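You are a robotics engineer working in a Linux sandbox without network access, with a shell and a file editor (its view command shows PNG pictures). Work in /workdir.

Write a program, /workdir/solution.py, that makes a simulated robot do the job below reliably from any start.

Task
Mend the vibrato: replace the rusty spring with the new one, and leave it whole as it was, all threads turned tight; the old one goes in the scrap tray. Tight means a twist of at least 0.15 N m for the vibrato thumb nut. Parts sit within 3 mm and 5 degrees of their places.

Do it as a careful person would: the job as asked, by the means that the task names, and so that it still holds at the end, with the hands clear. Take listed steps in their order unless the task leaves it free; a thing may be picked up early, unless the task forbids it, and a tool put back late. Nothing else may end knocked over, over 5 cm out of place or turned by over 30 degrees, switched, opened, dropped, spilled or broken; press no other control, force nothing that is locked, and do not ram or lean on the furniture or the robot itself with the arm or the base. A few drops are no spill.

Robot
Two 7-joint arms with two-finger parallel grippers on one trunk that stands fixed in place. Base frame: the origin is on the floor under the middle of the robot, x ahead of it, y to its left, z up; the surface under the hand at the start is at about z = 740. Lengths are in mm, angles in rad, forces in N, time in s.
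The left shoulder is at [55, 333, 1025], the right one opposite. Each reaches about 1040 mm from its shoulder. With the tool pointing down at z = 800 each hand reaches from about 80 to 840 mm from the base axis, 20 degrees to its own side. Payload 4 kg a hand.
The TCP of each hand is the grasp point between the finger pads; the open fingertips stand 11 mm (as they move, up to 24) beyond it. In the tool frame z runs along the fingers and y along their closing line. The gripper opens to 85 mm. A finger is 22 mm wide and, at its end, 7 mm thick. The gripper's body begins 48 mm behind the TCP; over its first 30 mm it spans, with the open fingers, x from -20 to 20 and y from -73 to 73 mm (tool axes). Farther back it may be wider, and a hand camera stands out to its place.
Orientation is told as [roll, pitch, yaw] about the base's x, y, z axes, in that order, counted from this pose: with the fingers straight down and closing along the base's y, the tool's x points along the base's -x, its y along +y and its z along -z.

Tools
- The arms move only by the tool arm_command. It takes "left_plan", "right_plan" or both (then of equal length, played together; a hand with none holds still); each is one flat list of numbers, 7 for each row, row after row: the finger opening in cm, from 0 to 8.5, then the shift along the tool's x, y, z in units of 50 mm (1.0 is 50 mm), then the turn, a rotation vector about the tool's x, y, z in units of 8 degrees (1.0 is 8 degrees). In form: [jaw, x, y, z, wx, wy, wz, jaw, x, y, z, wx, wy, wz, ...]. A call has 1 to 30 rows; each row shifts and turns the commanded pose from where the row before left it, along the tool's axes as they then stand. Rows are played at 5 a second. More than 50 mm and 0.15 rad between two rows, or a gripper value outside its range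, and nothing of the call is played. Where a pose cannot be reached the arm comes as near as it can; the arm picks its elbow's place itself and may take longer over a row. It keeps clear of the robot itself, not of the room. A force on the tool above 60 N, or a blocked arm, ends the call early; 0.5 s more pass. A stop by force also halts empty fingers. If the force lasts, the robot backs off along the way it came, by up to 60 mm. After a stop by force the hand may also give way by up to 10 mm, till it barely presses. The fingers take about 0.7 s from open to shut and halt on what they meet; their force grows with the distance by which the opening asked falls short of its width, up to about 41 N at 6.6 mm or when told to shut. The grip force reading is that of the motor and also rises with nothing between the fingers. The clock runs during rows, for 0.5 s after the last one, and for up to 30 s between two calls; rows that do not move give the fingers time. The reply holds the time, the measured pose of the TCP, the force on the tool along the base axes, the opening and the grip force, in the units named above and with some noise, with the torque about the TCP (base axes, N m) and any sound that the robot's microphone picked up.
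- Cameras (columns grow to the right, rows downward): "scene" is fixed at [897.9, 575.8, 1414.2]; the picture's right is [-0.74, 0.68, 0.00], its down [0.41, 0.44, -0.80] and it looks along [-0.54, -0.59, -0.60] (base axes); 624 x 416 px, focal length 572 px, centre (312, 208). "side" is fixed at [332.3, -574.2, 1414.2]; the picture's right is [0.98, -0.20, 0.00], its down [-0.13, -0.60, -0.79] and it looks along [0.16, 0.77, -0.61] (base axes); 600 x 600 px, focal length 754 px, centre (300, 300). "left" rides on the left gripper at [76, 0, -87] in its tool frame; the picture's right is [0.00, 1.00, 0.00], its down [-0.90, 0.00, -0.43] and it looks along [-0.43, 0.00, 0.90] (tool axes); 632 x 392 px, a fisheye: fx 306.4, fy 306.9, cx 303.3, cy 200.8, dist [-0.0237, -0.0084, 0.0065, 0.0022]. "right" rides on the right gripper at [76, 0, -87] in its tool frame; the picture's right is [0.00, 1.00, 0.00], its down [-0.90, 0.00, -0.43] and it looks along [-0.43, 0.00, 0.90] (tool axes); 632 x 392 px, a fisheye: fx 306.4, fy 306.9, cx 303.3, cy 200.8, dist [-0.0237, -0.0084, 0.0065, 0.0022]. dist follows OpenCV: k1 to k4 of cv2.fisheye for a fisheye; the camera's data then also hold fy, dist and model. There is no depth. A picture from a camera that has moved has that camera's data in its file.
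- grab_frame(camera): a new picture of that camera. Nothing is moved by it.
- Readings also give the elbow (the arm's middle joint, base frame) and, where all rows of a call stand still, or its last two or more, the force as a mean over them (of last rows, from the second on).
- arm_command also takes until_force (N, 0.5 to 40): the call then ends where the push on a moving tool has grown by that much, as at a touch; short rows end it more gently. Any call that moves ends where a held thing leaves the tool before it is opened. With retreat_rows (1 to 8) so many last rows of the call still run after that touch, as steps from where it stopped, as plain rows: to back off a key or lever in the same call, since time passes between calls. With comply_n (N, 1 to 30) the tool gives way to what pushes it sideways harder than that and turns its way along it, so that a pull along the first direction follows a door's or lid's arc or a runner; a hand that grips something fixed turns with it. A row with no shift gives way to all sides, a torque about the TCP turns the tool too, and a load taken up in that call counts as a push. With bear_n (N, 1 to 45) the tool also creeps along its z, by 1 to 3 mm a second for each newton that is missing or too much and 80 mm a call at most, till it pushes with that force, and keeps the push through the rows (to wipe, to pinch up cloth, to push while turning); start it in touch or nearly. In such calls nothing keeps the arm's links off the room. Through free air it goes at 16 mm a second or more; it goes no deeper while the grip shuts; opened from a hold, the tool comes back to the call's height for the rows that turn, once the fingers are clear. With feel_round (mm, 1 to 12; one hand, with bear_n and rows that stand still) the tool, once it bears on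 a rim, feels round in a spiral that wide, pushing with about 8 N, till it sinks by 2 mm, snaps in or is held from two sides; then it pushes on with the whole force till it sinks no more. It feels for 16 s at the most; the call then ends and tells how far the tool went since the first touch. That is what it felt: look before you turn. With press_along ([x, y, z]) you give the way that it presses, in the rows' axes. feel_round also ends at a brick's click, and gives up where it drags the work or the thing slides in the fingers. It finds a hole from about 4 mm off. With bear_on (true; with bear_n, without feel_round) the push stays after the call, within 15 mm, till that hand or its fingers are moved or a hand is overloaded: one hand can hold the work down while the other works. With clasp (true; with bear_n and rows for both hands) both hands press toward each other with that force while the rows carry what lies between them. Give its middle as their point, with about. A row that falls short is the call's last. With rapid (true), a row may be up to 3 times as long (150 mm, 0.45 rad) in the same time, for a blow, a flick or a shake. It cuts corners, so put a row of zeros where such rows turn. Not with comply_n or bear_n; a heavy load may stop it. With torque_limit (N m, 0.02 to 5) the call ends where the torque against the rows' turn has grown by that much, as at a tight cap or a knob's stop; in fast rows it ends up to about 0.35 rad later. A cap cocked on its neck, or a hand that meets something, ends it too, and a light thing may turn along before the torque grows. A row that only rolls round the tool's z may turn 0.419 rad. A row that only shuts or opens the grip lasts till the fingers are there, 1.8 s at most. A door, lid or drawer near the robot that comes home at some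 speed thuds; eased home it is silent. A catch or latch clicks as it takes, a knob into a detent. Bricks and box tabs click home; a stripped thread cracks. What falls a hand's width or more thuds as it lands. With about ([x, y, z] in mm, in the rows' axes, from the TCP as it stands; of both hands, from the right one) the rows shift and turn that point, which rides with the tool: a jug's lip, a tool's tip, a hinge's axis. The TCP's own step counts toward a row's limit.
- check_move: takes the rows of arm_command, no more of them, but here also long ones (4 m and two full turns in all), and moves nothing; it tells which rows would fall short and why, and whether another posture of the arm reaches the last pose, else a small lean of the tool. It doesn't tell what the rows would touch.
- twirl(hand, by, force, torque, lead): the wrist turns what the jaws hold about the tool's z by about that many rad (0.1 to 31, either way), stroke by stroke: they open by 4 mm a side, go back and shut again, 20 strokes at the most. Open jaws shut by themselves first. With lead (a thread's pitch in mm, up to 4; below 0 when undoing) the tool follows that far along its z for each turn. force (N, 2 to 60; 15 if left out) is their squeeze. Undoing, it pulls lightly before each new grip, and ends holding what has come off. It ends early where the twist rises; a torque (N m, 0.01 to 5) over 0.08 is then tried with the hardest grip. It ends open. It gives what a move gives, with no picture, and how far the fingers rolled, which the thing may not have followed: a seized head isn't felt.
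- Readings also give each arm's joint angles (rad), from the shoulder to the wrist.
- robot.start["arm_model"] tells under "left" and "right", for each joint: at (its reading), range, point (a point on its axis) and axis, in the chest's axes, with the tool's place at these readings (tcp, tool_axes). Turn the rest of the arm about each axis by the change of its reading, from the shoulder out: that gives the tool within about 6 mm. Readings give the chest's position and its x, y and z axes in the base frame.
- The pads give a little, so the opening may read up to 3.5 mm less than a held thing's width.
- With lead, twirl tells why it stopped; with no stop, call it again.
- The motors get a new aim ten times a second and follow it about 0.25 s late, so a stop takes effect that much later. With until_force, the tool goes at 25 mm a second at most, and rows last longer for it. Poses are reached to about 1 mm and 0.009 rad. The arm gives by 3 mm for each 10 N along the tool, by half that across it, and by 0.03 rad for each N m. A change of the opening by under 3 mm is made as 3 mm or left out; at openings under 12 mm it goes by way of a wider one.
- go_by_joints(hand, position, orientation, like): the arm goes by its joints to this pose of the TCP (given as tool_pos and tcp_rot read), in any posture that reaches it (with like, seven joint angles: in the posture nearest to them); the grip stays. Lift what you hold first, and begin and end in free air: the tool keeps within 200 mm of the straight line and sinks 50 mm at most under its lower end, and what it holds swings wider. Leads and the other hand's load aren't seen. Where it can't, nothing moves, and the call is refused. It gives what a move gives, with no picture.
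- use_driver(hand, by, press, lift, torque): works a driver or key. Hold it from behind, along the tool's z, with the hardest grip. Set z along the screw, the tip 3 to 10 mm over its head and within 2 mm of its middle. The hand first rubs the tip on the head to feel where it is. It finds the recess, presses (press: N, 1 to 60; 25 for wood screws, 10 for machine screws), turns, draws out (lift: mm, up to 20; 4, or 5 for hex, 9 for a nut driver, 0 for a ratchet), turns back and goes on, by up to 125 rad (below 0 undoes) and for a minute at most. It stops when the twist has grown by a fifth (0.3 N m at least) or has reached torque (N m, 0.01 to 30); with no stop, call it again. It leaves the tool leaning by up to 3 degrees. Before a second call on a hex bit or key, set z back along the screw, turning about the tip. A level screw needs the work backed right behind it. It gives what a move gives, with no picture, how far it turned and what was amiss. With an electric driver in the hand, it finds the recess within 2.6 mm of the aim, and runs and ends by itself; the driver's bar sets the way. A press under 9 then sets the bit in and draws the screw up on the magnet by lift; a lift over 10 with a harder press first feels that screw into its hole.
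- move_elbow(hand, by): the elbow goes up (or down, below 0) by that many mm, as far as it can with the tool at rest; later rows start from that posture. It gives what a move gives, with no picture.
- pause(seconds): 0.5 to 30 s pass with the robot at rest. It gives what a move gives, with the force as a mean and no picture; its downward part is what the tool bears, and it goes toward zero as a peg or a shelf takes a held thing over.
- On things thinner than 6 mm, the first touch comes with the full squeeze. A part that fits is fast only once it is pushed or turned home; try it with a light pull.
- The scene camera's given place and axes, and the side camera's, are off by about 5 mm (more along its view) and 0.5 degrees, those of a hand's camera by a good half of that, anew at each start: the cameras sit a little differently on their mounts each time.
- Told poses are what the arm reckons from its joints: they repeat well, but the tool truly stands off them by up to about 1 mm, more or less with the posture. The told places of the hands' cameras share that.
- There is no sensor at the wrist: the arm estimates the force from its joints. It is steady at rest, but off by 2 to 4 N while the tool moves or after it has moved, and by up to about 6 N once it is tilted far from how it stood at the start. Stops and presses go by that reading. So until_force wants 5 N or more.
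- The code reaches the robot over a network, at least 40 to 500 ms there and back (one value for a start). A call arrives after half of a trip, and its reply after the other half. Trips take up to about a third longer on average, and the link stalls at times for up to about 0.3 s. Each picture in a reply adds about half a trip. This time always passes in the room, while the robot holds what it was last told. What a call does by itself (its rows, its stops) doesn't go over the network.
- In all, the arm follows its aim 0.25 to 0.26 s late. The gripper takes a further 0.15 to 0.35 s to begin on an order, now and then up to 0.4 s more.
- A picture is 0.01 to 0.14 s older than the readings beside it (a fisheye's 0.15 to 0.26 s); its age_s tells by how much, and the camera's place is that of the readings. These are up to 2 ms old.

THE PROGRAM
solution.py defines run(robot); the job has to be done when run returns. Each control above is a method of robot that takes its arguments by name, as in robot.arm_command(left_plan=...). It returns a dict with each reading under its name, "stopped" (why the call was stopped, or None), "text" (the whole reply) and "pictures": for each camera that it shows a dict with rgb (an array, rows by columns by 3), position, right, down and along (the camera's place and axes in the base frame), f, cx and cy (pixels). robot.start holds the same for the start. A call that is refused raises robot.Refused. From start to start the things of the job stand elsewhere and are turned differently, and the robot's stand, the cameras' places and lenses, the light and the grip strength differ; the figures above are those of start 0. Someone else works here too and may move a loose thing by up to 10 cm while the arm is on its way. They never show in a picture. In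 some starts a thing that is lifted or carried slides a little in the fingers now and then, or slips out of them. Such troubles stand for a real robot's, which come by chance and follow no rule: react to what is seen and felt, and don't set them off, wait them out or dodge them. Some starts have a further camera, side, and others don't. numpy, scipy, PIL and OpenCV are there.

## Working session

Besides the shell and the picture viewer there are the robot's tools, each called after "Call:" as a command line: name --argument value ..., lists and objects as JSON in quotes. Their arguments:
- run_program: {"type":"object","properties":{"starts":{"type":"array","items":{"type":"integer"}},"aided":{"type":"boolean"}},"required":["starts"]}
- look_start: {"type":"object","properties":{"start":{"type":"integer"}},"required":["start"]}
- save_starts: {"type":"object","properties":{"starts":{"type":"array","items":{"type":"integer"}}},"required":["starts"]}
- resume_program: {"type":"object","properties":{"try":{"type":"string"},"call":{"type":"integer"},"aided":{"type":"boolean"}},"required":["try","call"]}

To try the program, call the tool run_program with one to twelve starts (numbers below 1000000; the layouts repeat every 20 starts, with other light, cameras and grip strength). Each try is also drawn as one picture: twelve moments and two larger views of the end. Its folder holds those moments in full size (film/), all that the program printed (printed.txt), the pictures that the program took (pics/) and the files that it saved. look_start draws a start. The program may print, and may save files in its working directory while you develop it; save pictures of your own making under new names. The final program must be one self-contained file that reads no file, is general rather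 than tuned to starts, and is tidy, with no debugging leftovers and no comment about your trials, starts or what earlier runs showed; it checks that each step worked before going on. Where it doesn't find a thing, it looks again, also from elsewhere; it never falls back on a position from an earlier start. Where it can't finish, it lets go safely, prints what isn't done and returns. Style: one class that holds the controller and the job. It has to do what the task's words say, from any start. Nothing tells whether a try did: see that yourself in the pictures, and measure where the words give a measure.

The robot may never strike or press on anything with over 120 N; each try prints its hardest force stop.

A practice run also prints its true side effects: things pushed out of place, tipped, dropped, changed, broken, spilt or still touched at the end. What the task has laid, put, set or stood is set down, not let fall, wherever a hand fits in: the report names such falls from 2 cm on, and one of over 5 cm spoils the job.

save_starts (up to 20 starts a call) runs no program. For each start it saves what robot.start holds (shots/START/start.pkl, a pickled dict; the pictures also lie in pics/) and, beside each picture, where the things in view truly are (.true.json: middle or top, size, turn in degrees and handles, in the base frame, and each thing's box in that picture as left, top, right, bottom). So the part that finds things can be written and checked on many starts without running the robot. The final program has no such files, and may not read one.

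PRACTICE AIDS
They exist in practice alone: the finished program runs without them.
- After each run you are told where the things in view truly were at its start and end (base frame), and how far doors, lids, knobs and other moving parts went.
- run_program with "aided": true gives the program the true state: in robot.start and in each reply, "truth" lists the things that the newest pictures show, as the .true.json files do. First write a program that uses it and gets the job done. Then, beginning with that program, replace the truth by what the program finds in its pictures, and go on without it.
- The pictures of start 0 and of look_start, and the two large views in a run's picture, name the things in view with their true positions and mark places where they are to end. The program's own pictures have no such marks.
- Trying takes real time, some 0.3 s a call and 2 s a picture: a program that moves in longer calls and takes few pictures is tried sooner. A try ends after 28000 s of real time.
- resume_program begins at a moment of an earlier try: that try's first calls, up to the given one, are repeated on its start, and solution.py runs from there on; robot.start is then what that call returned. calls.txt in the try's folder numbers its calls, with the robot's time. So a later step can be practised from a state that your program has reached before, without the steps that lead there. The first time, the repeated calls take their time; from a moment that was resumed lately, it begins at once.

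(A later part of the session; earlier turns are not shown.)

```bash
cd /workdir/dev; head -100 ../runs/032_start2014/log.txt | sed 's/ new\[.*\(handle\[[^t]*t[0-9]*\).*/ \1/' | cut -c1-200; grep LOOK ../runs/032_start2014/log.txt | tail -1 | cut -c1-250
```

```text
83 LOOK look<_resume<_run_code handle[411, 79, 756] y-94 t180
84 t183 travel<look_at<find r arm [414.7 87.2 878.8 | 90.6 -0.1 -0.2] F [-1.5, -0.7, -0.7] w 59.9 q7 -2.482     
85 LOOK look<look_at<find handle[411, 79, 756] y-94 t180
   > detect handle [406.3 31.2 756.6 | 86.5 0.0 0.0] 0.82
   > plan_grasp none
86 t184 left_hand_away<pick_up<fetch l arm [468.3 156.9 806.3 | 90.5 64.9 0.3] F [-0.2, -1.4, -2.0] w 0.0 q7 1.382     
87 t185 left_hand_away<pick_up<fetch l arm [468.2 202.2 806.9 | 90.5 64.9 0.2] F [-1.6, -2.6, -1.6] w 0.0 q7 1.442     
88 t187 left_hand_away<pick_up<fetch l arm [467.3 271.1 927.0 | 90.5 64.8 0.3] F [-0.2, 0.2, -3.9] w 0.0 q7 1.4     
   > plan_grasp [413.9 156.0 778.6 | 86.5 0.0 0.0] cost 9.0 jaw 31 yaw 0.00 pitch 0.00
89 t188 travel<pick_up<fetch r arm [413.7 156.8 807.7 | 86.8 0.2 0.2] F [-1.7, 0.5, -0.1] w 30.8 q7 -2.601     
90 t189 travel<pick_up<fetch r arm [413.8 156.4 803.0 | 86.8 0.1 0.2] F [0.4, 0.8, -0.4] w 30.8 q7 -2.599     
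91 LOOK look<pick_up<fetch handle[411, 79, 756] y-94 t180
   > fit_resting handle [406.3 31.2 756.6 | 86.5 0.0 0.0] -> [406.0 32.1 756.6 | 86.5 0.0 0.0] 1.00
92 t190 pick_up<fetch<get_hold_of r arm [412.9 156.7 791.8 | 86.8 0.0 0.2] F [-1.0, -0.9, -1.3] w 30.8 q7 -2.601     
93 t192 lower<pick_up<fetch r arm [413.0 156.8 778.0 | 86.8 0.1 0.2] F [-1.0, 0.3, -0.2] w 30.8 q7 -2.599     
   > lower goal [413.7 156.8 778.6 | -273.5 0.0 0.0] touch None
94 t193 close_on<pick_up<fetch r arm [413.5 157.0 778.3 | 86.4 0.1 0.2] F [0.6, 0.7, -0.9] w 18.1 q7 -2.606     
   > close_on True [-125.13   -0.    -21.99]
   > fit_resting handle [406.0 32.1 756.6 | 86.5 0.0 0.0] -> [406.0 32.1 756.6 | 86.5 0.0 0.0] 1.00
   > fit_resting handle [406.0 32.1 756.6 | 86.5 0.0 0.0] -> [406.0 32.0 756.6 | 86.5 0.0 0.0] 1.00
   > lies_face_down False
95 t194 pick_up<fetch<get_hold_of r arm [413.1 156.7 790.9 | 86.4 0.0 0.2] F [0.0, -0.5, -2.2] w 18.1 q7 -2.604     
   > free_spot [370.8 162.1 778.5 | 90.8 0.0 0.0]
96 t195 travel<set_down<park r arm [413.7 156.4 813.9 | 86.3 0.0 0.2] F [-0.2, 0.2, -1.3] w 18.1 q7 -2.615     
97 t196 travel<set_down<park r arm [370.3 162.0 814.4 | 90.8 0.0 0.1] F [0.4, 0.7, -0.9] w 18.1 q7 -2.613     
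98 t198 travel<set_down<park r arm [370.9 161.9 798.4 | 90.8 0.0 0.1] F [-0.1, -0.8, -0.8] w 18.1 q7 -2.611     
99 t201 lower<set_down<park r arm [370.5 162.0 778.2 | 90.8 0.0 0.1] F [-0.1, -0.3, 0.2] w 18.1 q7 -2.611 STOP stopped in row 13 (right hand): the force on the tool changed by as much as was asked; th
   > lower goal [370.8 162.1 760.5 | -269.2 0.0 0.0] touch 778.2
100 t202 let_go<set_down<park r arm [370.5 162.0 778.2 | 90.8 0.0 0.1] F [-0.2, -0.1, -0.4] w 29.7 q7 -2.611     
101 t204 set_down<park<fetch r arm [370.5 161.9 811.9 | 90.8 0.0 0.2] F [0.5, -0.2, -1.3] w 29.7 q7 -2.604     
102 t206 travel<look_at<find r arm [371.8 102.8 879.3 | 90.7 0.0 0.1] F [-0.7, -0.4, 0.0] w 60.5 q7 -2.539     
103 LOOK look<look_at<find handle[372, 84, 756] y-89 t180
   > detect handle [372.4 36.4 756.6 | 91.6 0.0 0.0] 0.83
   > plan_grasp [371.4 71.4 778.6 | 91.6 0.0 0.0] cost -6.0 jaw 29 yaw 0.00 pitch 0.00
104 t208 travel<pick_up<fetch r arm [371.5 71.5 808.4 | 91.8 0.0 -0.2] F [0.3, -0.8, -1.2] w 28.4 q7 -2.517     
105 t209 travel<pick_up<fetch r arm [371.2 71.1 803.7 | 91.8 0.1 -0.2] F [-0.2, -0.7, -1.5] w 28.4 q7 -2.517     
106 LOOK look<pick_up<fetch handle[372, 84, 756] y-89 t180
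   > fit_resting handle [372.4 36.4 756.6 | 91.6 0.0 0.0] -> [372.2 36.2 756.6 | 91.6 0.0 0.0] 0.74
107 t210 pick_up<fetch<get_hold_of r arm [371.0 70.5 792.1 | 91.7 0.1 -0.2] F [-1.1, -0.8, 0.0] w 28.4 q7 -2.517     
108 t212 lower<pick_up<fetch r arm [371.4 70.9 778.2 | 91.7 0.1 -0.2] F [-0.7, -1.1, -1.2] w 28.4 q7 -2.515     
   > lower goal [371.3 71.1 778.6 | -268.4 0.0 0.0] touch None
109 t213 close_on<pick_up<fetch r arm [371.6 70.8 779.5 | 91.7 0.0 -0.2] F [-1.1, -0.6, 0.6] w 14.9 q7 -2.515     
   > close_on True [-34.64   0.   -22.94]
   > fit_resting handle [372.2 36.2 756.6 | 91.6 0.0 0.0] -> [372.2 36.2 756.6 | 91.6 0.0 0.0] 0.74
   > fit_resting handle [372.2 36.2 756.6 | 91.6 0.0 0.0] -> [372.2 36.4 756.6 | 91.6 0.0 0.0] 1.00
   > lies_face_down True
110 t214 pick_up<fetch<get_hold_of r arm [371.5 71.1 790.7 | 91.7 0.0 -0.2] F [-0.9, 1.0, -1.3] w 14.9 q7 -2.513     
111 t216 travel<turn_over<fetch r arm [371.3 70.9 870.4 | 91.7 0.1 -0.2] F [-0.6, -1.1, -2.0] w 14.9 q7 -2.494     
112 t218 travel<turn_over<fetch r arm [468.2 101.1 912.2 | 90.3 -25.1 0.1] F [0.4, 0.8, -1.9] w 14.0 q7 -2.089     
113 t219 turn_over<fetch<get_hold_of l arm [467.6 271.1 966.7 | 90.5 64.9 0.3] F [-0.7, -1.5, -4.1] w 40.0 q7 1.365     
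114 t224 turn_over<fetch<get_hold_of l arm [467.6 180.5 923.8 | 90.6 64.9 0.4] F [-1.8, -0.3, -2.1] w 40.0 q7 1.318     
115 t226 turn_over<fetch<get_hold_of l arm [467.8 180.6 923.9 | 90.6 64.9 0.3] F [-1.9, -0.4, -2.3] w 15.1 q7 1.318     
116 t228 let_go<turn_over<fetch r arm [468.1 101.1 912.4 | 90.2 -25.1 0.1] F [0.1, 0.4, -1.2] w 28.1 q7 -2.091     
117 t228 turn_over<fetch<get_hold_of r arm [468.7 88.2 939.7 | 90.2 -25.1 0.1] F [0.4, -0.3, -0.8] w 28.1 q7 -2.084     
118 t234 roll_left_hand<turn_over<fetch l arm [467.8 181.5 925.9 | -34.3 -50.0 -48.1] F [-0.1, -0.9, -3.6] w 15.1 q7 3.065 STOP stopped in row 20 (left hand): the arm was blocked (upper arm on somethi
119 t236 turn_over<fetch<get_hold_of r arm [467.9 103.7 906.0 | 90.2 -25.1 0.2] F [-1.7, 0.2, -0.7] w 28.1 q7 -2.084     
120 t238 close_on<turn_over<fetch r arm [468.7 103.5 906.4 | 89.8 -25.1 0.2] F [1.0, 0.3, -0.2] w 15.7 q7 -2.089     
   > close_on True [-34.32   0.   -16.61]
121 t243 roll_left_hand<turn_over<fetch l arm [468.2 244.7 956.1 | 146.3 49.6 48.6] F [-1.3, -1.8, -3.1] w 39.7 q7 0.951     
122 t246 turn_over<fetch<get_hold_of l arm [467.5 271.5 926.7 | 88.6 65.0 -1.2] F [-0.6, -2.7, -3.3] w 0.0 q7 1.389     
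   > free_spot [372.0 71.3 776.8 | 90.8 0.0 0.0]
123 t247 travel<set_down<park r arm [372.5 70.7 864.9 | 91.1 -0.2 0.3] F [0.1, -1.2, 0.0] w 15.1 q7 -2.482     
124 t249 travel<set_down<park r arm [372.0 71.1 796.8 | 91.1 -0.2 0.2] F [-0.5, 0.8, -0.9] w 15.1 q7 -2.501     
125 t252 lower<set_down<park r arm [371.1 70.7 777.8 | 91.1 -0.1 0.2] F [-0.3, -0.3, 0.2] w 15.1 q7 -2.499 STOP stopped in row 13 (right hand): the force on the tool changed by as much as was asked; t
   > lower goal [372.0 71.3 758.8 | -269.2 0.0 0.0] touch 777.8
126 t253 let_go<set_down<park r arm [372.0 70.9 777.5 | 91.1 -0.1 0.2] F [0.0, -0.2, -0.9] w 28.1 q7 -2.498     
127 t255 set_down<park<fetch r arm [372.1 70.5 811.5 | 91.1 -0.1 0.2] F [-0.2, 0.1, -0.3] w 28.1 q7 -2.491     
128 t256 travel<look_at<find r arm [370.3 101.0 877.9 | 91.1 -0.1 0.2] F [0.8, -0.7, -0.8] w 59.9 q7 -2.515     
129 LOOK look<look_at<find handle[370, 87, 756] y-89 t0
   > detect handle [369.4 39.7 756.6 | 91.3 0.0 0.0] 1.00
   > plan_grasp [368.5 74.7 778.6 | 91.3 0.0 0.0] cost -6.0 jaw 29 yaw 0.00 pitch 0.00
130 t258 travel<pick_up<fetch r arm [368.1 74.6 807.7 | 91.6 0.0 -0.1] F [0.3, 0.5, -0.8] w 28.9 q7 -2.51     
131 t259 travel<pick_up<fetch r arm [367.9 74.6 803.7 | 91.6 0.1 -0.1] F [-0.4, 0.5, -0.4] w 28.9 q7 -2.51     
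132 LOOK look<pick_up<fetch handle[370, 87, 756] y-89 t0
   > fit_resting handle [369.4 39.7 756.6 | 91.3 0.0 0.0] -> [369.2 40.1 756.6 | 91.2 0.0 0.0] 1.00
133 t260 pick_up<fetch<get_hold_of r arm [368.1 74.9 791.1 | 91.6 0.1 -0.1] F [-0.2, -0.1, -0.8] w 28.9 q7 -2.51     
134 t263 lower<pick_up<fetch r arm [368.9 74.6 778.6 | 91.6 0.0 -0.1] F [-0.2, -1.2, 1.4] w 28.9 q7 -2.508     
   > lower goal [368.4 75.1 778.6 | -268.8 0.0 0.0] touch None
135 t264 close_on<pick_up<fetch r arm [369.0 74.7 778.8 | 91.6 0.0 -0.1] F [-0.2, -0.9, 1.7] w 14.9 q7 -2.508     
   > close_on True [-34.62   0.   -22.24]
   > fit_resting handle [369.2 40.1 756.6 | 91.2 0.0 0.0] -> [369.2 40.1 756.6 | 91.2 0.0 0.0] 1.00
   > fit_resting handle [369.2 40.1 756.6 | 91.2 0.0 0.0] -> [369.2 40.2 756.6 | 91.3 0.0 0.0] 0.75
   > lies_face_down False
136 t265 pick_up<fetch<get_hold_of r arm [368.7 75.1 791.0 | 91.6 0.0 -0.1] F [-0.4, -0.3, -1.8] w 14.9 q7 -2.506     
   > free_spot [372.0 71.6 778.8 | 90.8 0.0 0.0]
137 t266 travel<set_down<park r arm [368.7 75.2 815.5 | 91.6 0.0 0.2] F [-0.6, -0.8, -2.4] w 14.9 q7 -2.496     
138 t267 travel<set_down<park r arm [372.4 71.1 814.6 | 91.1 0.0 0.2] F [-0.3, 0.2, -0.9] w 14.9 q7 -2.492     
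139 t268 travel<set_down<park r arm [371.6 71.3 798.6 | 91.1 0.0 0.2] F [0.3, -0.3, -1.0] w 14.9 q7 -2.492     
140 t271 lower<set_down<park r arm [371.8 71.0 779.1 | 91.1 0.0 0.2] F [-1.1, -0.7, 0.9] w 14.9 q7 -2.489 STOP stopped in row 13 (right hand): the force on the tool changed by as much as was asked; th
   > lower goal [372.0 71.6 760.8 | -269.2 0.0 0.0] touch 779.1
141 t272 let_go<set_down<park r arm [371.8 71.0 779.0 | 91.1 0.0 0.2] F [-0.7, 0.3, -0.2] w 27.5 q7 -2.489     
142 t273 set_down<park<skipping r arm [371.7 71.5 814.1 | 91.1 -0.1 0.2] F [-0.8, -1.1, -1.3] w 27.5 q7 -2.484     
   > insist DONE ['wrapped', 'handle', 'park']
143 t274 travel<hover_over_stud<take_off r arm [371.9 71.1 861.9 | 91.1 0.0 0.2] F [0.1, -2.0, 0.2] w 27.5 q7 -2.477     
144 t276 travel<hover_over_stud<take_off r arm [467.9 5.9 869.5 | 91.1 0.0 0.3] F [-0.8, -0.6, -0.7] w 41.6 q7 -2.26     
145 LOOK look<check_vibrato<hover_over_stud handle[371, 84, 756] y-89 t0
   > fit [467.1 6.1 753.6 | 90.7 0.0 0.0] 0.98 mount [0.7 0.1 -1.0 | -0.1 0.0 -0.0]
146 t277 set_rest<check_vibrato<hover_over_stud l arm [463.5 226.6 923.8 | 90.2 64.9 -0.5] F [0.3, -2.6, -3.0] w 0.0 q7 1.332     
147 t278 set_rest<check_vibrato<hover_over_stud l arm [464.5 196.8 804.2 | 90.3 65.0 -0.5] F [-1.0, -2.8, -2.1] w 0.0 q7 1.438     
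148 t279 set_rest<check_vibrato<hover_over_stud l arm [464.8 157.1 804.3 | 90.1 64.8 -0.7] F [-0.8, -2.2, -1.7] w 0.0 q7 1.386     
283 LOOK look<all_is_home<inspect new[464, 6, 802] y121 t0 cap[465, 5, 818] y-95 t0 handle[465, 53, 824] y-90 t0 nut[465, 5, 833] y170 t0 old[400, -201, 770] y-90 t0 vib[491, 10, 793] y-90 t0 tray[401, -200, 766] y-90 t0
```

View /workdir/runs/032_start2014/film.png

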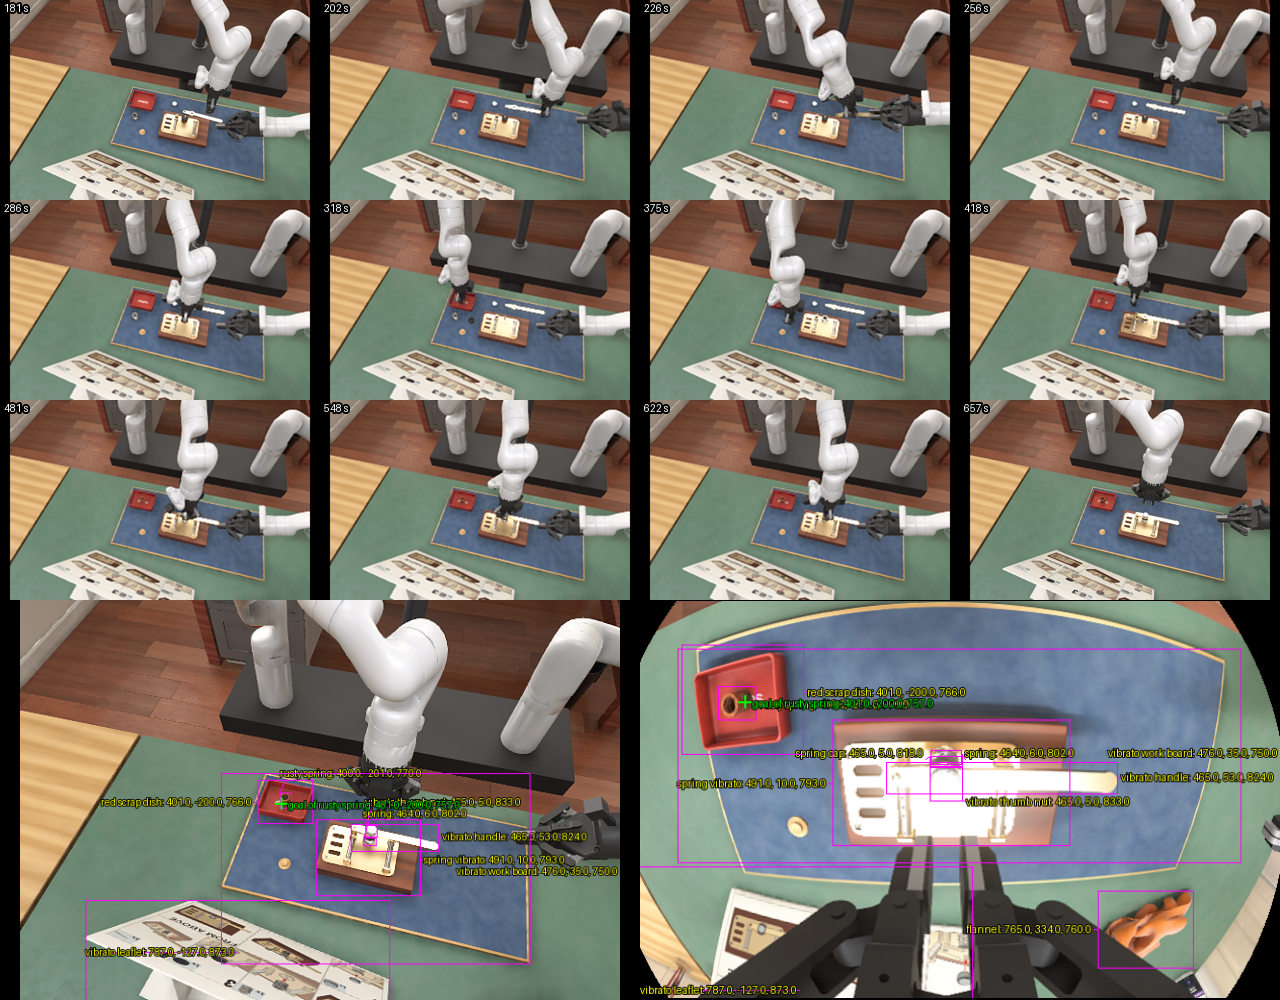

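```bash
cd /workdir/dev; ls; wc -l sol.py; grep -n "def " sol.py
```

```text
base.py
bench.py
e1.py
e2.py
e3.py
e4.py
e5.py
e6.py
e7.py
ed.py
fitdims.py
harness.py
lg.py
lg.sh
lp.sh
lq.sh
mk.sh
mkr.sh
mont.py
offline.py
show.py
slips.py
sol.py
sol_012.py
sol_014.py
sol_017.py
sol_024.py
sol_025.py
sol_027.py
sol_029.py
t1.py
t10.py
t11.py
t12.py
t13.py
t14.py
t15.py
t16.py
t17.py
t18.py
t19.py
t2.py
t20.py
t21.py
t22.py
t23.py
t24.py
t25.py
t26.py
t27.py
t28.py
t29.py
t3.py
t30.py
t31.py
t32.py
t33.py
t34.py
t35.py
t36.py
t37.py
t38.py
t39.py
t4.py
t40.py
t5.py
t50.py
t51.py
t52.py
t6.py
t7.py
t8.py
t9.py
vis.py
x1.py
1443 sol.py
24:def wrap(angle, period=2 * np.pi):
28:def ramp(value, zero, one):
32:def make_pose(position, yaw=0.0, pitch=0.0):
36:def axes(pose):
43:def to_base(pose, points):
47:def to_own(pose, points):
51:def shifted(pose, x=0.0, y=0.0, z=0.0, yaw=0.0, pitch=0.0, roll=0.0):
56:def raised(pose, by):
60:def apart(a, b):
64:def slab(x, y, half_x, half_y, corner, heights):
72:def cylinder(radius, height, x=0.0, y=0.0):
76:def arcs(z, *parts):
82:def outline(points, pose, eye):
94:def edge_offsets(image, pixels, normals, reach):
107:def solid(image):
116:def finger_reach(jaw):
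121:def finger_points(jaw, side):
129:def fingertips(jaw):
135:def hand_points(jaw):
200:    def __init__(self, robot):
224:    def measured(self, hand="right"):
227:    def wrist_angle(self, goal):
234:    def unwound(self, goal):
239:    def stretch(self, pose):
242:    def reachable(self, goal):
246:    def rows(start, goal, jaw, step, most=np.inf):
257:    def move(self, goal=None, jaw=None, hand="right", step=45.0, wait=0, loaded=False, via=(), **options):
285:    def check_still_held(self):
298:    def lower(self, goal, step=1.5, expected=None):
314:    def route(self, start, goal, jaw):
316:        def along(points):
334:    def travel(self, goal, jaw=None):
351:    def move_fully(self, goal, jaw=None, hand="right", **options):
355:    def rise(self):
358:    def stand_by(self, hand, jaw):
374:    def on_stud(self, name):
377:    def where(self, name):
380:    def held_pose(self, hand):
383:    def right_hand_points(self, jaw):
390:    def body(name):
396:    def boxes(pose, sizes):
401:    def distances(points, boxes):
409:    def floors(self, with_things=True):
417:    def support(self, position, with_things=True):
422:    def obstacles(self, but=None, margin=0.0):
434:    def boxes_round(self, name, pose, margin=0.0):
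442:    def distance_map(self, boxes):
446:    def cells(points):
450:    def gap(self, points, boxes):
457:    def headroom(self, points, boxes):
466:    def project(view, points, mount=None):
474:    def covered(self, view, bodies, grow=0):
482:    def make_view(self, picture, hand="right"):
523:    def look(self):
531:    def plan_view(self, view, image, height, every=1):
537:    def map_ground(self, view):
550:    def fit(self, model, pose, views, free, reaches=(8, 5, 3, 3), calibrate=False):
568:            def misses(change):
590:    def match(self, views, level, layers, boxes, pattern, allowed=True):
609:    def spot_vibrato(self, views):
611:        def pattern(block, plate):
618:    def find_vibrato(self):
632:    def survey(self):
652:    def measure_nut_top(self, first_try=3.0):
664:    def take_stock(self):
687:    def check_vibrato(self):
708:    def model(self, name, view):
725:    def resting(self, name, seen, view, yaw, pitch):
734:    def detect(self, name, view):
774:    def coils_agree(self, pose, view):
785:    def fit_resting(self, name, model, pose, view, reaches=(8, 5, 3, 3), free=(X, Y)):
806:    def handle_on_vibrato(self):
808:        def pattern(bar):
828:    def look_at(self, spot, yaw, height, beyond=30):
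839:    def failures_at(self, pose):
842:    def find(self, name):
878:    def which_side_up(self, pose, view):
887:    def lies_face_down(self, pose, view):
896:    def grasp_pose(name, pose, yaw, tilt, room):
904:    def ways_to_hold(self, name, pose):
917:    def plan_grasp(self, name, pose):
947:    def doubt(self, tips):
952:    def arm_can_reach(self, goal):
960:    def close_on(self, name, pose, width=None, yaw=0.0, pitch=0.0):
973:    def let_go(self):
979:    def pick_up(self, name):
1015:    def fetch(self, name):
1027:    def free_spot(self, margin):
1058:    def set_down(self, hand):
1073:    def park(self):
1081:    def scrap(self):
1103:    def check_scrapped(self):
1114:    def left_hand_away(self):
1121:    def set_rest(self):
1133:    def roll_left_hand(self, jaw, back, angle):
1140:    def turn_over(self):
1170:    def hand_for(self, name, yaw=None, sag=0.0):
1177:    def stroke_yaw(self, sense):
1182:    def hover_over_stud(self, hand_pose, jaw=None):
1192:    def take_off(self, name):
1202:    def not_on_stud(self, name):
1208:    def lift_off_stud(self, hand):
1211:    def nut_is_free(self, hand):
1222:    def turn_nut(self, hand, sense):
1229:    def close_on_nut(self, hand):
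1232:    def unscrew(self):
1251:    def check_grasp(self):
1267:    def seat_pose(self, yaw):
1273:    def feel_way_home(self, home):
1292:    def put_on(self):
1307:    def screw_on(self):
1331:    def twirl_nut(self):
1339:    def tighten(self):
1355:    def all_is_home(self):
1366:    def get_hold_of(self, name):
1378:    def bring(self, name, deliver):
1382:    def insist(self, step, *arguments):
1391:    def prepare(self):
1395:    def inspect(self):
1406:    def withdraw(self):
1419:    def run(self):
1442:def run(robot):
```

```bash
cd /workdir/dev; cat harness.py; cat mk.sh mkr.sh; cat ed.py
```

```text
# ======================= practice harness (logging only) =======================
import sys, pickle, time, traceback
np.set_printoptions(precision=2, suppress=True, linewidth=250)
_TN = {'vibrato thumb nut': 'nut', 'vibrato handle': 'handle', 'spring cap': 'cap', 'rusty spring': 'old', 'spring': 'new', 'red scrap dish': 'tray', 'spring vibrato': 'vib'}
_log = open('log.txt', 'w', buffering=1)
def L(*a): print(*a, file=_log)
def _P(p): return None if p is None else '[%s | %s]' % (' '.join('%.1f' % x for x in p[:3]), ' '.join('%.1f' % x for x in np.degrees(p[3:6])))
_DROPS = 0
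_DROP_P = {NUT: .2, CAP: .12, OLD: .1, NEW: .12, HANDLE: .1}
class _Spy:
    def __init__(s, r): s.r = r; s.start = r.start; s.Refused = r.Refused; s.n = 0; s.m = None; s.truth = {}; s.drops = _DROPS; s.rng = np.random.default_rng(int(abs(r.start['right_tool_pos'][1]) * 100))
    def __getattr__(s, name):
        def call(**k):
            f = sys._getframe(1); chain = []
            while f and len(chain) < 3:
                n = f.f_code.co_name
                if n not in ('move', 'move_fully', 'call', 'wrapped', '<lambda>', 'insist', 'bring', 'run', '<module>'): chain.append(n)
                f = f.f_back
            drop = name == 'arm_command' and s.m.held and 'travel' in chain and s.drops and 'right_plan' in k and s.rng.random() < _DROP_P.get(s.m.held.name, 0)
            if drop:
                s.drops -= 1; plan = np.reshape(k['right_plan'], (-1, 7)).copy(); jaw = plan[-1, 0]
                plan[max(0, s.rng.integers(len(plan)) - 2):, 0] = jaw + 2.2; L('!! INJECTED drop', s.m.held.name, chain)
                s.r.arm_command(right_plan=plan.ravel().tolist()); s.n += 1; k = dict(right_plan=[float(jaw), 0, 0, 0, 0, 0, 0])
            try: o = getattr(s.r, name)(**k)
            except Exception as e: L('REFUSED', name, str(e)[:300]); raise
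            s.n += 1
            if name == 'check_move': L(s.n, 'check_move', o['text'][:300].replace('\n', ' / ')); return o
            h = 'left' if 'left_plan' in k or k.get('hand') == 'left' else 'right'
            if name == 'grab_frame':
                tr = [t for t in o.get('truth') or [] if t['name'] in _TN]
                s.truth.update({t['name']: t for t in tr})
                L(s.n, 'LOOK', '<'.join(chain), ' '.join('%s%s y%d t%d' % (_TN[t['name']], [int(x) for x in t['centre']], t['yaw'], t['tilt']) for t in tr))
                if s.m.held:
                    for t in tr:
                        if _TN[t['name']] == {NUT: 'nut', CAP: 'cap', HANDLE: 'handle', OLD: 'old', NEW: 'new'}[s.m.held.name]:
                            L('   > inhand', _TN[t['name']], to_own(s.m.measured(), t['centre']) - s.m.held.offset - (48 * np.cos(s.m.held.yaw) * (s.m.held.name == HANDLE), 0, 0), 'tilt', t['tilt'])
                m = s.m; pic = dict(o['pictures']['right']); pic['rgb'] = cv2.imencode('.png', pic['rgb'])[1]
                st = {a: b for a, b in m.__dict__.items() if a not in ('robot', 'reading', 'wall_distance', 'bare_mat', 'low_ground', 'insist')}
                st['held'] = None if m.held is None else dict(vars(m.held))
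                st['maps'] = [np.packbits(m.bare_mat), np.packbits(m.low_ground)]
                pickle.dump(dict(pic=pic, truth=o.get('truth'), read={a: b for a, b in {**m.reading, **o}.items() if a not in ('pictures', 'truth', 'arm_model')}, state=st), open('k%03d.pkl' % s.n, 'wb'))
                return o
            L(s.n, 't%.0f' % o['clock'], '<'.join(chain), h[0], name[:3], _P(np.r_[o[h + '_tool_pos'], o[h + '_tcp_rot'][::-1]]), 'F', o[h + '_wrist_force'], 'w', o[h + '_grip_width'], 'q7', o[h + '_joint angles'][6],
              'STOP ' + o['stopped'][:110] if o.get('stopped') else '', 'SHORT' if 'out of reach' in o['text'] else '', o.get('heard', ''), o.get('fingers rolled', ''), o.get('the right tool went since the first touch', ''))
            if name == 'go_by_joints': L('   joints', o[h + '_joint angles'])
            return o
        return call
def _watch(name, show):
    f = getattr(VibratoMender, name)
    def wrapped(self, *a, **k):
        try: r = f(self, *a, **k)
        except (InterruptedError, RuntimeError) as e:
            if not getattr(e, 'seen', 0): L('!!', type(e).__name__, name, e); e.seen = 1
            raise
        t = show(self, a, r)
        if t: L('   >', name, t)
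        return r
    setattr(VibratoMender, name, wrapped)
def _fr(s, a, r):
    return None if sys._getframe(2).f_code.co_name in ('detect', '<listcomp>') else '%s %s -> %s %.2f' % (a[0], _P(a[2]), _P(r[0]), r[1])
_watch('detect', lambda s, a, r: a[0] + ' ' + ' '.join('%s %.2f' % (_P(p), q) for p, q in r))
_watch('fit_resting', _fr)
_watch('fit', lambda s, a, r: None if sys._getframe(2).f_code.co_name == 'fit_resting' else '%s %.2f mount %s' % (_P(r[0]), r[1], _P(s.mount)))
_watch('plan_grasp', lambda s, a, r: 'none' if r is None else '%s cost %.1f jaw %.0f yaw %.2f pitch %.2f' % (_P(r.hand), r.cost, r.jaw, r.yaw, r.pitch))
_watch('handle_on_vibrato', lambda s, a, r: _P(r) or 'none')
_watch('feel_way_home', lambda s, a, r: '%s %s offset %s' % (s.held.name, r, (s.measured() - a[0])[:3]))
_watch('free_spot', lambda s, a, r: _P(r))
_watch('lower', lambda s, a, r: 'goal %s touch %s' % (_P(a[0]), r))
_watch('close_on', lambda s, a, r: '%s %s' % (r, s.held and s.held.offset))
_watch('insist', lambda s, a, r: 'DONE %s' % [getattr(x, '__name__', x) for x in a])
_watch('bring', lambda s, a, r: None)
for _n in ('tighten', 'prepare', 'find_vibrato'): _watch(_n, lambda s, a, r: None)
_SAG = False
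_put_on = VibratoMender.put_on
def put_on(self):
    name = self.held.name
    if name == HANDLE and getattr(self, 'sagged', None): self.sagged = False; self.left_hand_away()
    _put_on(self)
    if _SAG and name == HANDLE and not hasattr(self, 'sagged'):
        self.sagged = True; L('!! INJECTED sag')
        self.move(self.aim['left'] + np.r_[axes(self.site) @ (45, 0, 0), 0, 0, 0], hand='left')
VibratoMender.put_on = put_on
_watch('lies_face_down', lambda s, a, r: str(r))
_watch('all_is_home', lambda s, a, r: '%s rise %.1f' % (r, s.nut_rise))


_RESUME = None
def _resume(robot):
    f, skip = _RESUME
    o = pickle.load(open(f, 'rb')); start = int(f.split('start')[1].split('/')[0])
    class _R: pass
    r = _R(); r.Refused = robot.Refused; r.start = {**pickle.load(open('/workdir/shots/%d/start.pkl' % (start % 20), 'rb')), **o['read'], **robot.start}
    spy = _Spy(r); spy.r = robot; spy.m = m = VibratoMender(spy); spy.n = int(f[-7:-4])
    st = o['state']; m.bare_mat, m.low_ground = [np.unpackbits(x)[:GRID[..., 0].size].reshape(GRID.shape[:2]) > 0 for x in st.pop('maps')]
    m.__dict__.update(st); m.held = st['held'] and SimpleNamespace(**st['held'])
    insist, left = m.insist, [skip]
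    def skipping(*a):
        if left[0] > 0: left[0] -= 1; return
        return insist(*a)
    m.insist = skipping
    if not m.held: m.look()
    return spy, m


def run(robot):
    if _RESUME: spy, m = _resume(robot)
    else: spy = _Spy(robot); spy.m = m = VibratoMender(spy)
    try: m.run()
    except Exception:
        L(traceback.format_exc()); print('crash')
    L('END', m.reading['clock'], 'cpu', time.process_time())
#!/bin/bash
cat /workdir/dev/sol.py /workdir/dev/harness.py > /workdir/solution.py; python -m py_compile /workdir/solution.py
#!/bin/bash
# mkr.sh run start k skip
cat /workdir/dev/sol.py /workdir/dev/harness.py | sed "s#^_RESUME = None#_RESUME = ('/workdir/runs/$1_start$2/k$(printf %03d $3).pkl', $4)#" > /workdir/solution.py; python -m py_compile /workdir/solution.py
class Ed:
    def __init__(s,f='/workdir/dev/sol.py'): s.f=f; s.s=open(f).read()
    def rep(s,a,b):
        assert s.s.count(a)==1,(s.s.count(a),a); s.s=s.s.replace(a,b)
    def method(s,name,text):
        """replace a whole method"""
        import re
        m=re.search(r'^(    @staticmethod\n)?    def '+name+r'\(.*?(?=^    (def |@|# ---)|^\S|\Z)',s.s,re.S|re.M); assert m,name
        tail='\n' if text else ''
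        if s.s[m.end():].startswith('def '): tail='\n\n'
        s.s=s.s[:m.start()]+text.lstrip('\n')+tail+s.s[m.end():]
    def save(s): open(s.f,'w').write(s.s); compile(s.s,s.f,'exec')
```

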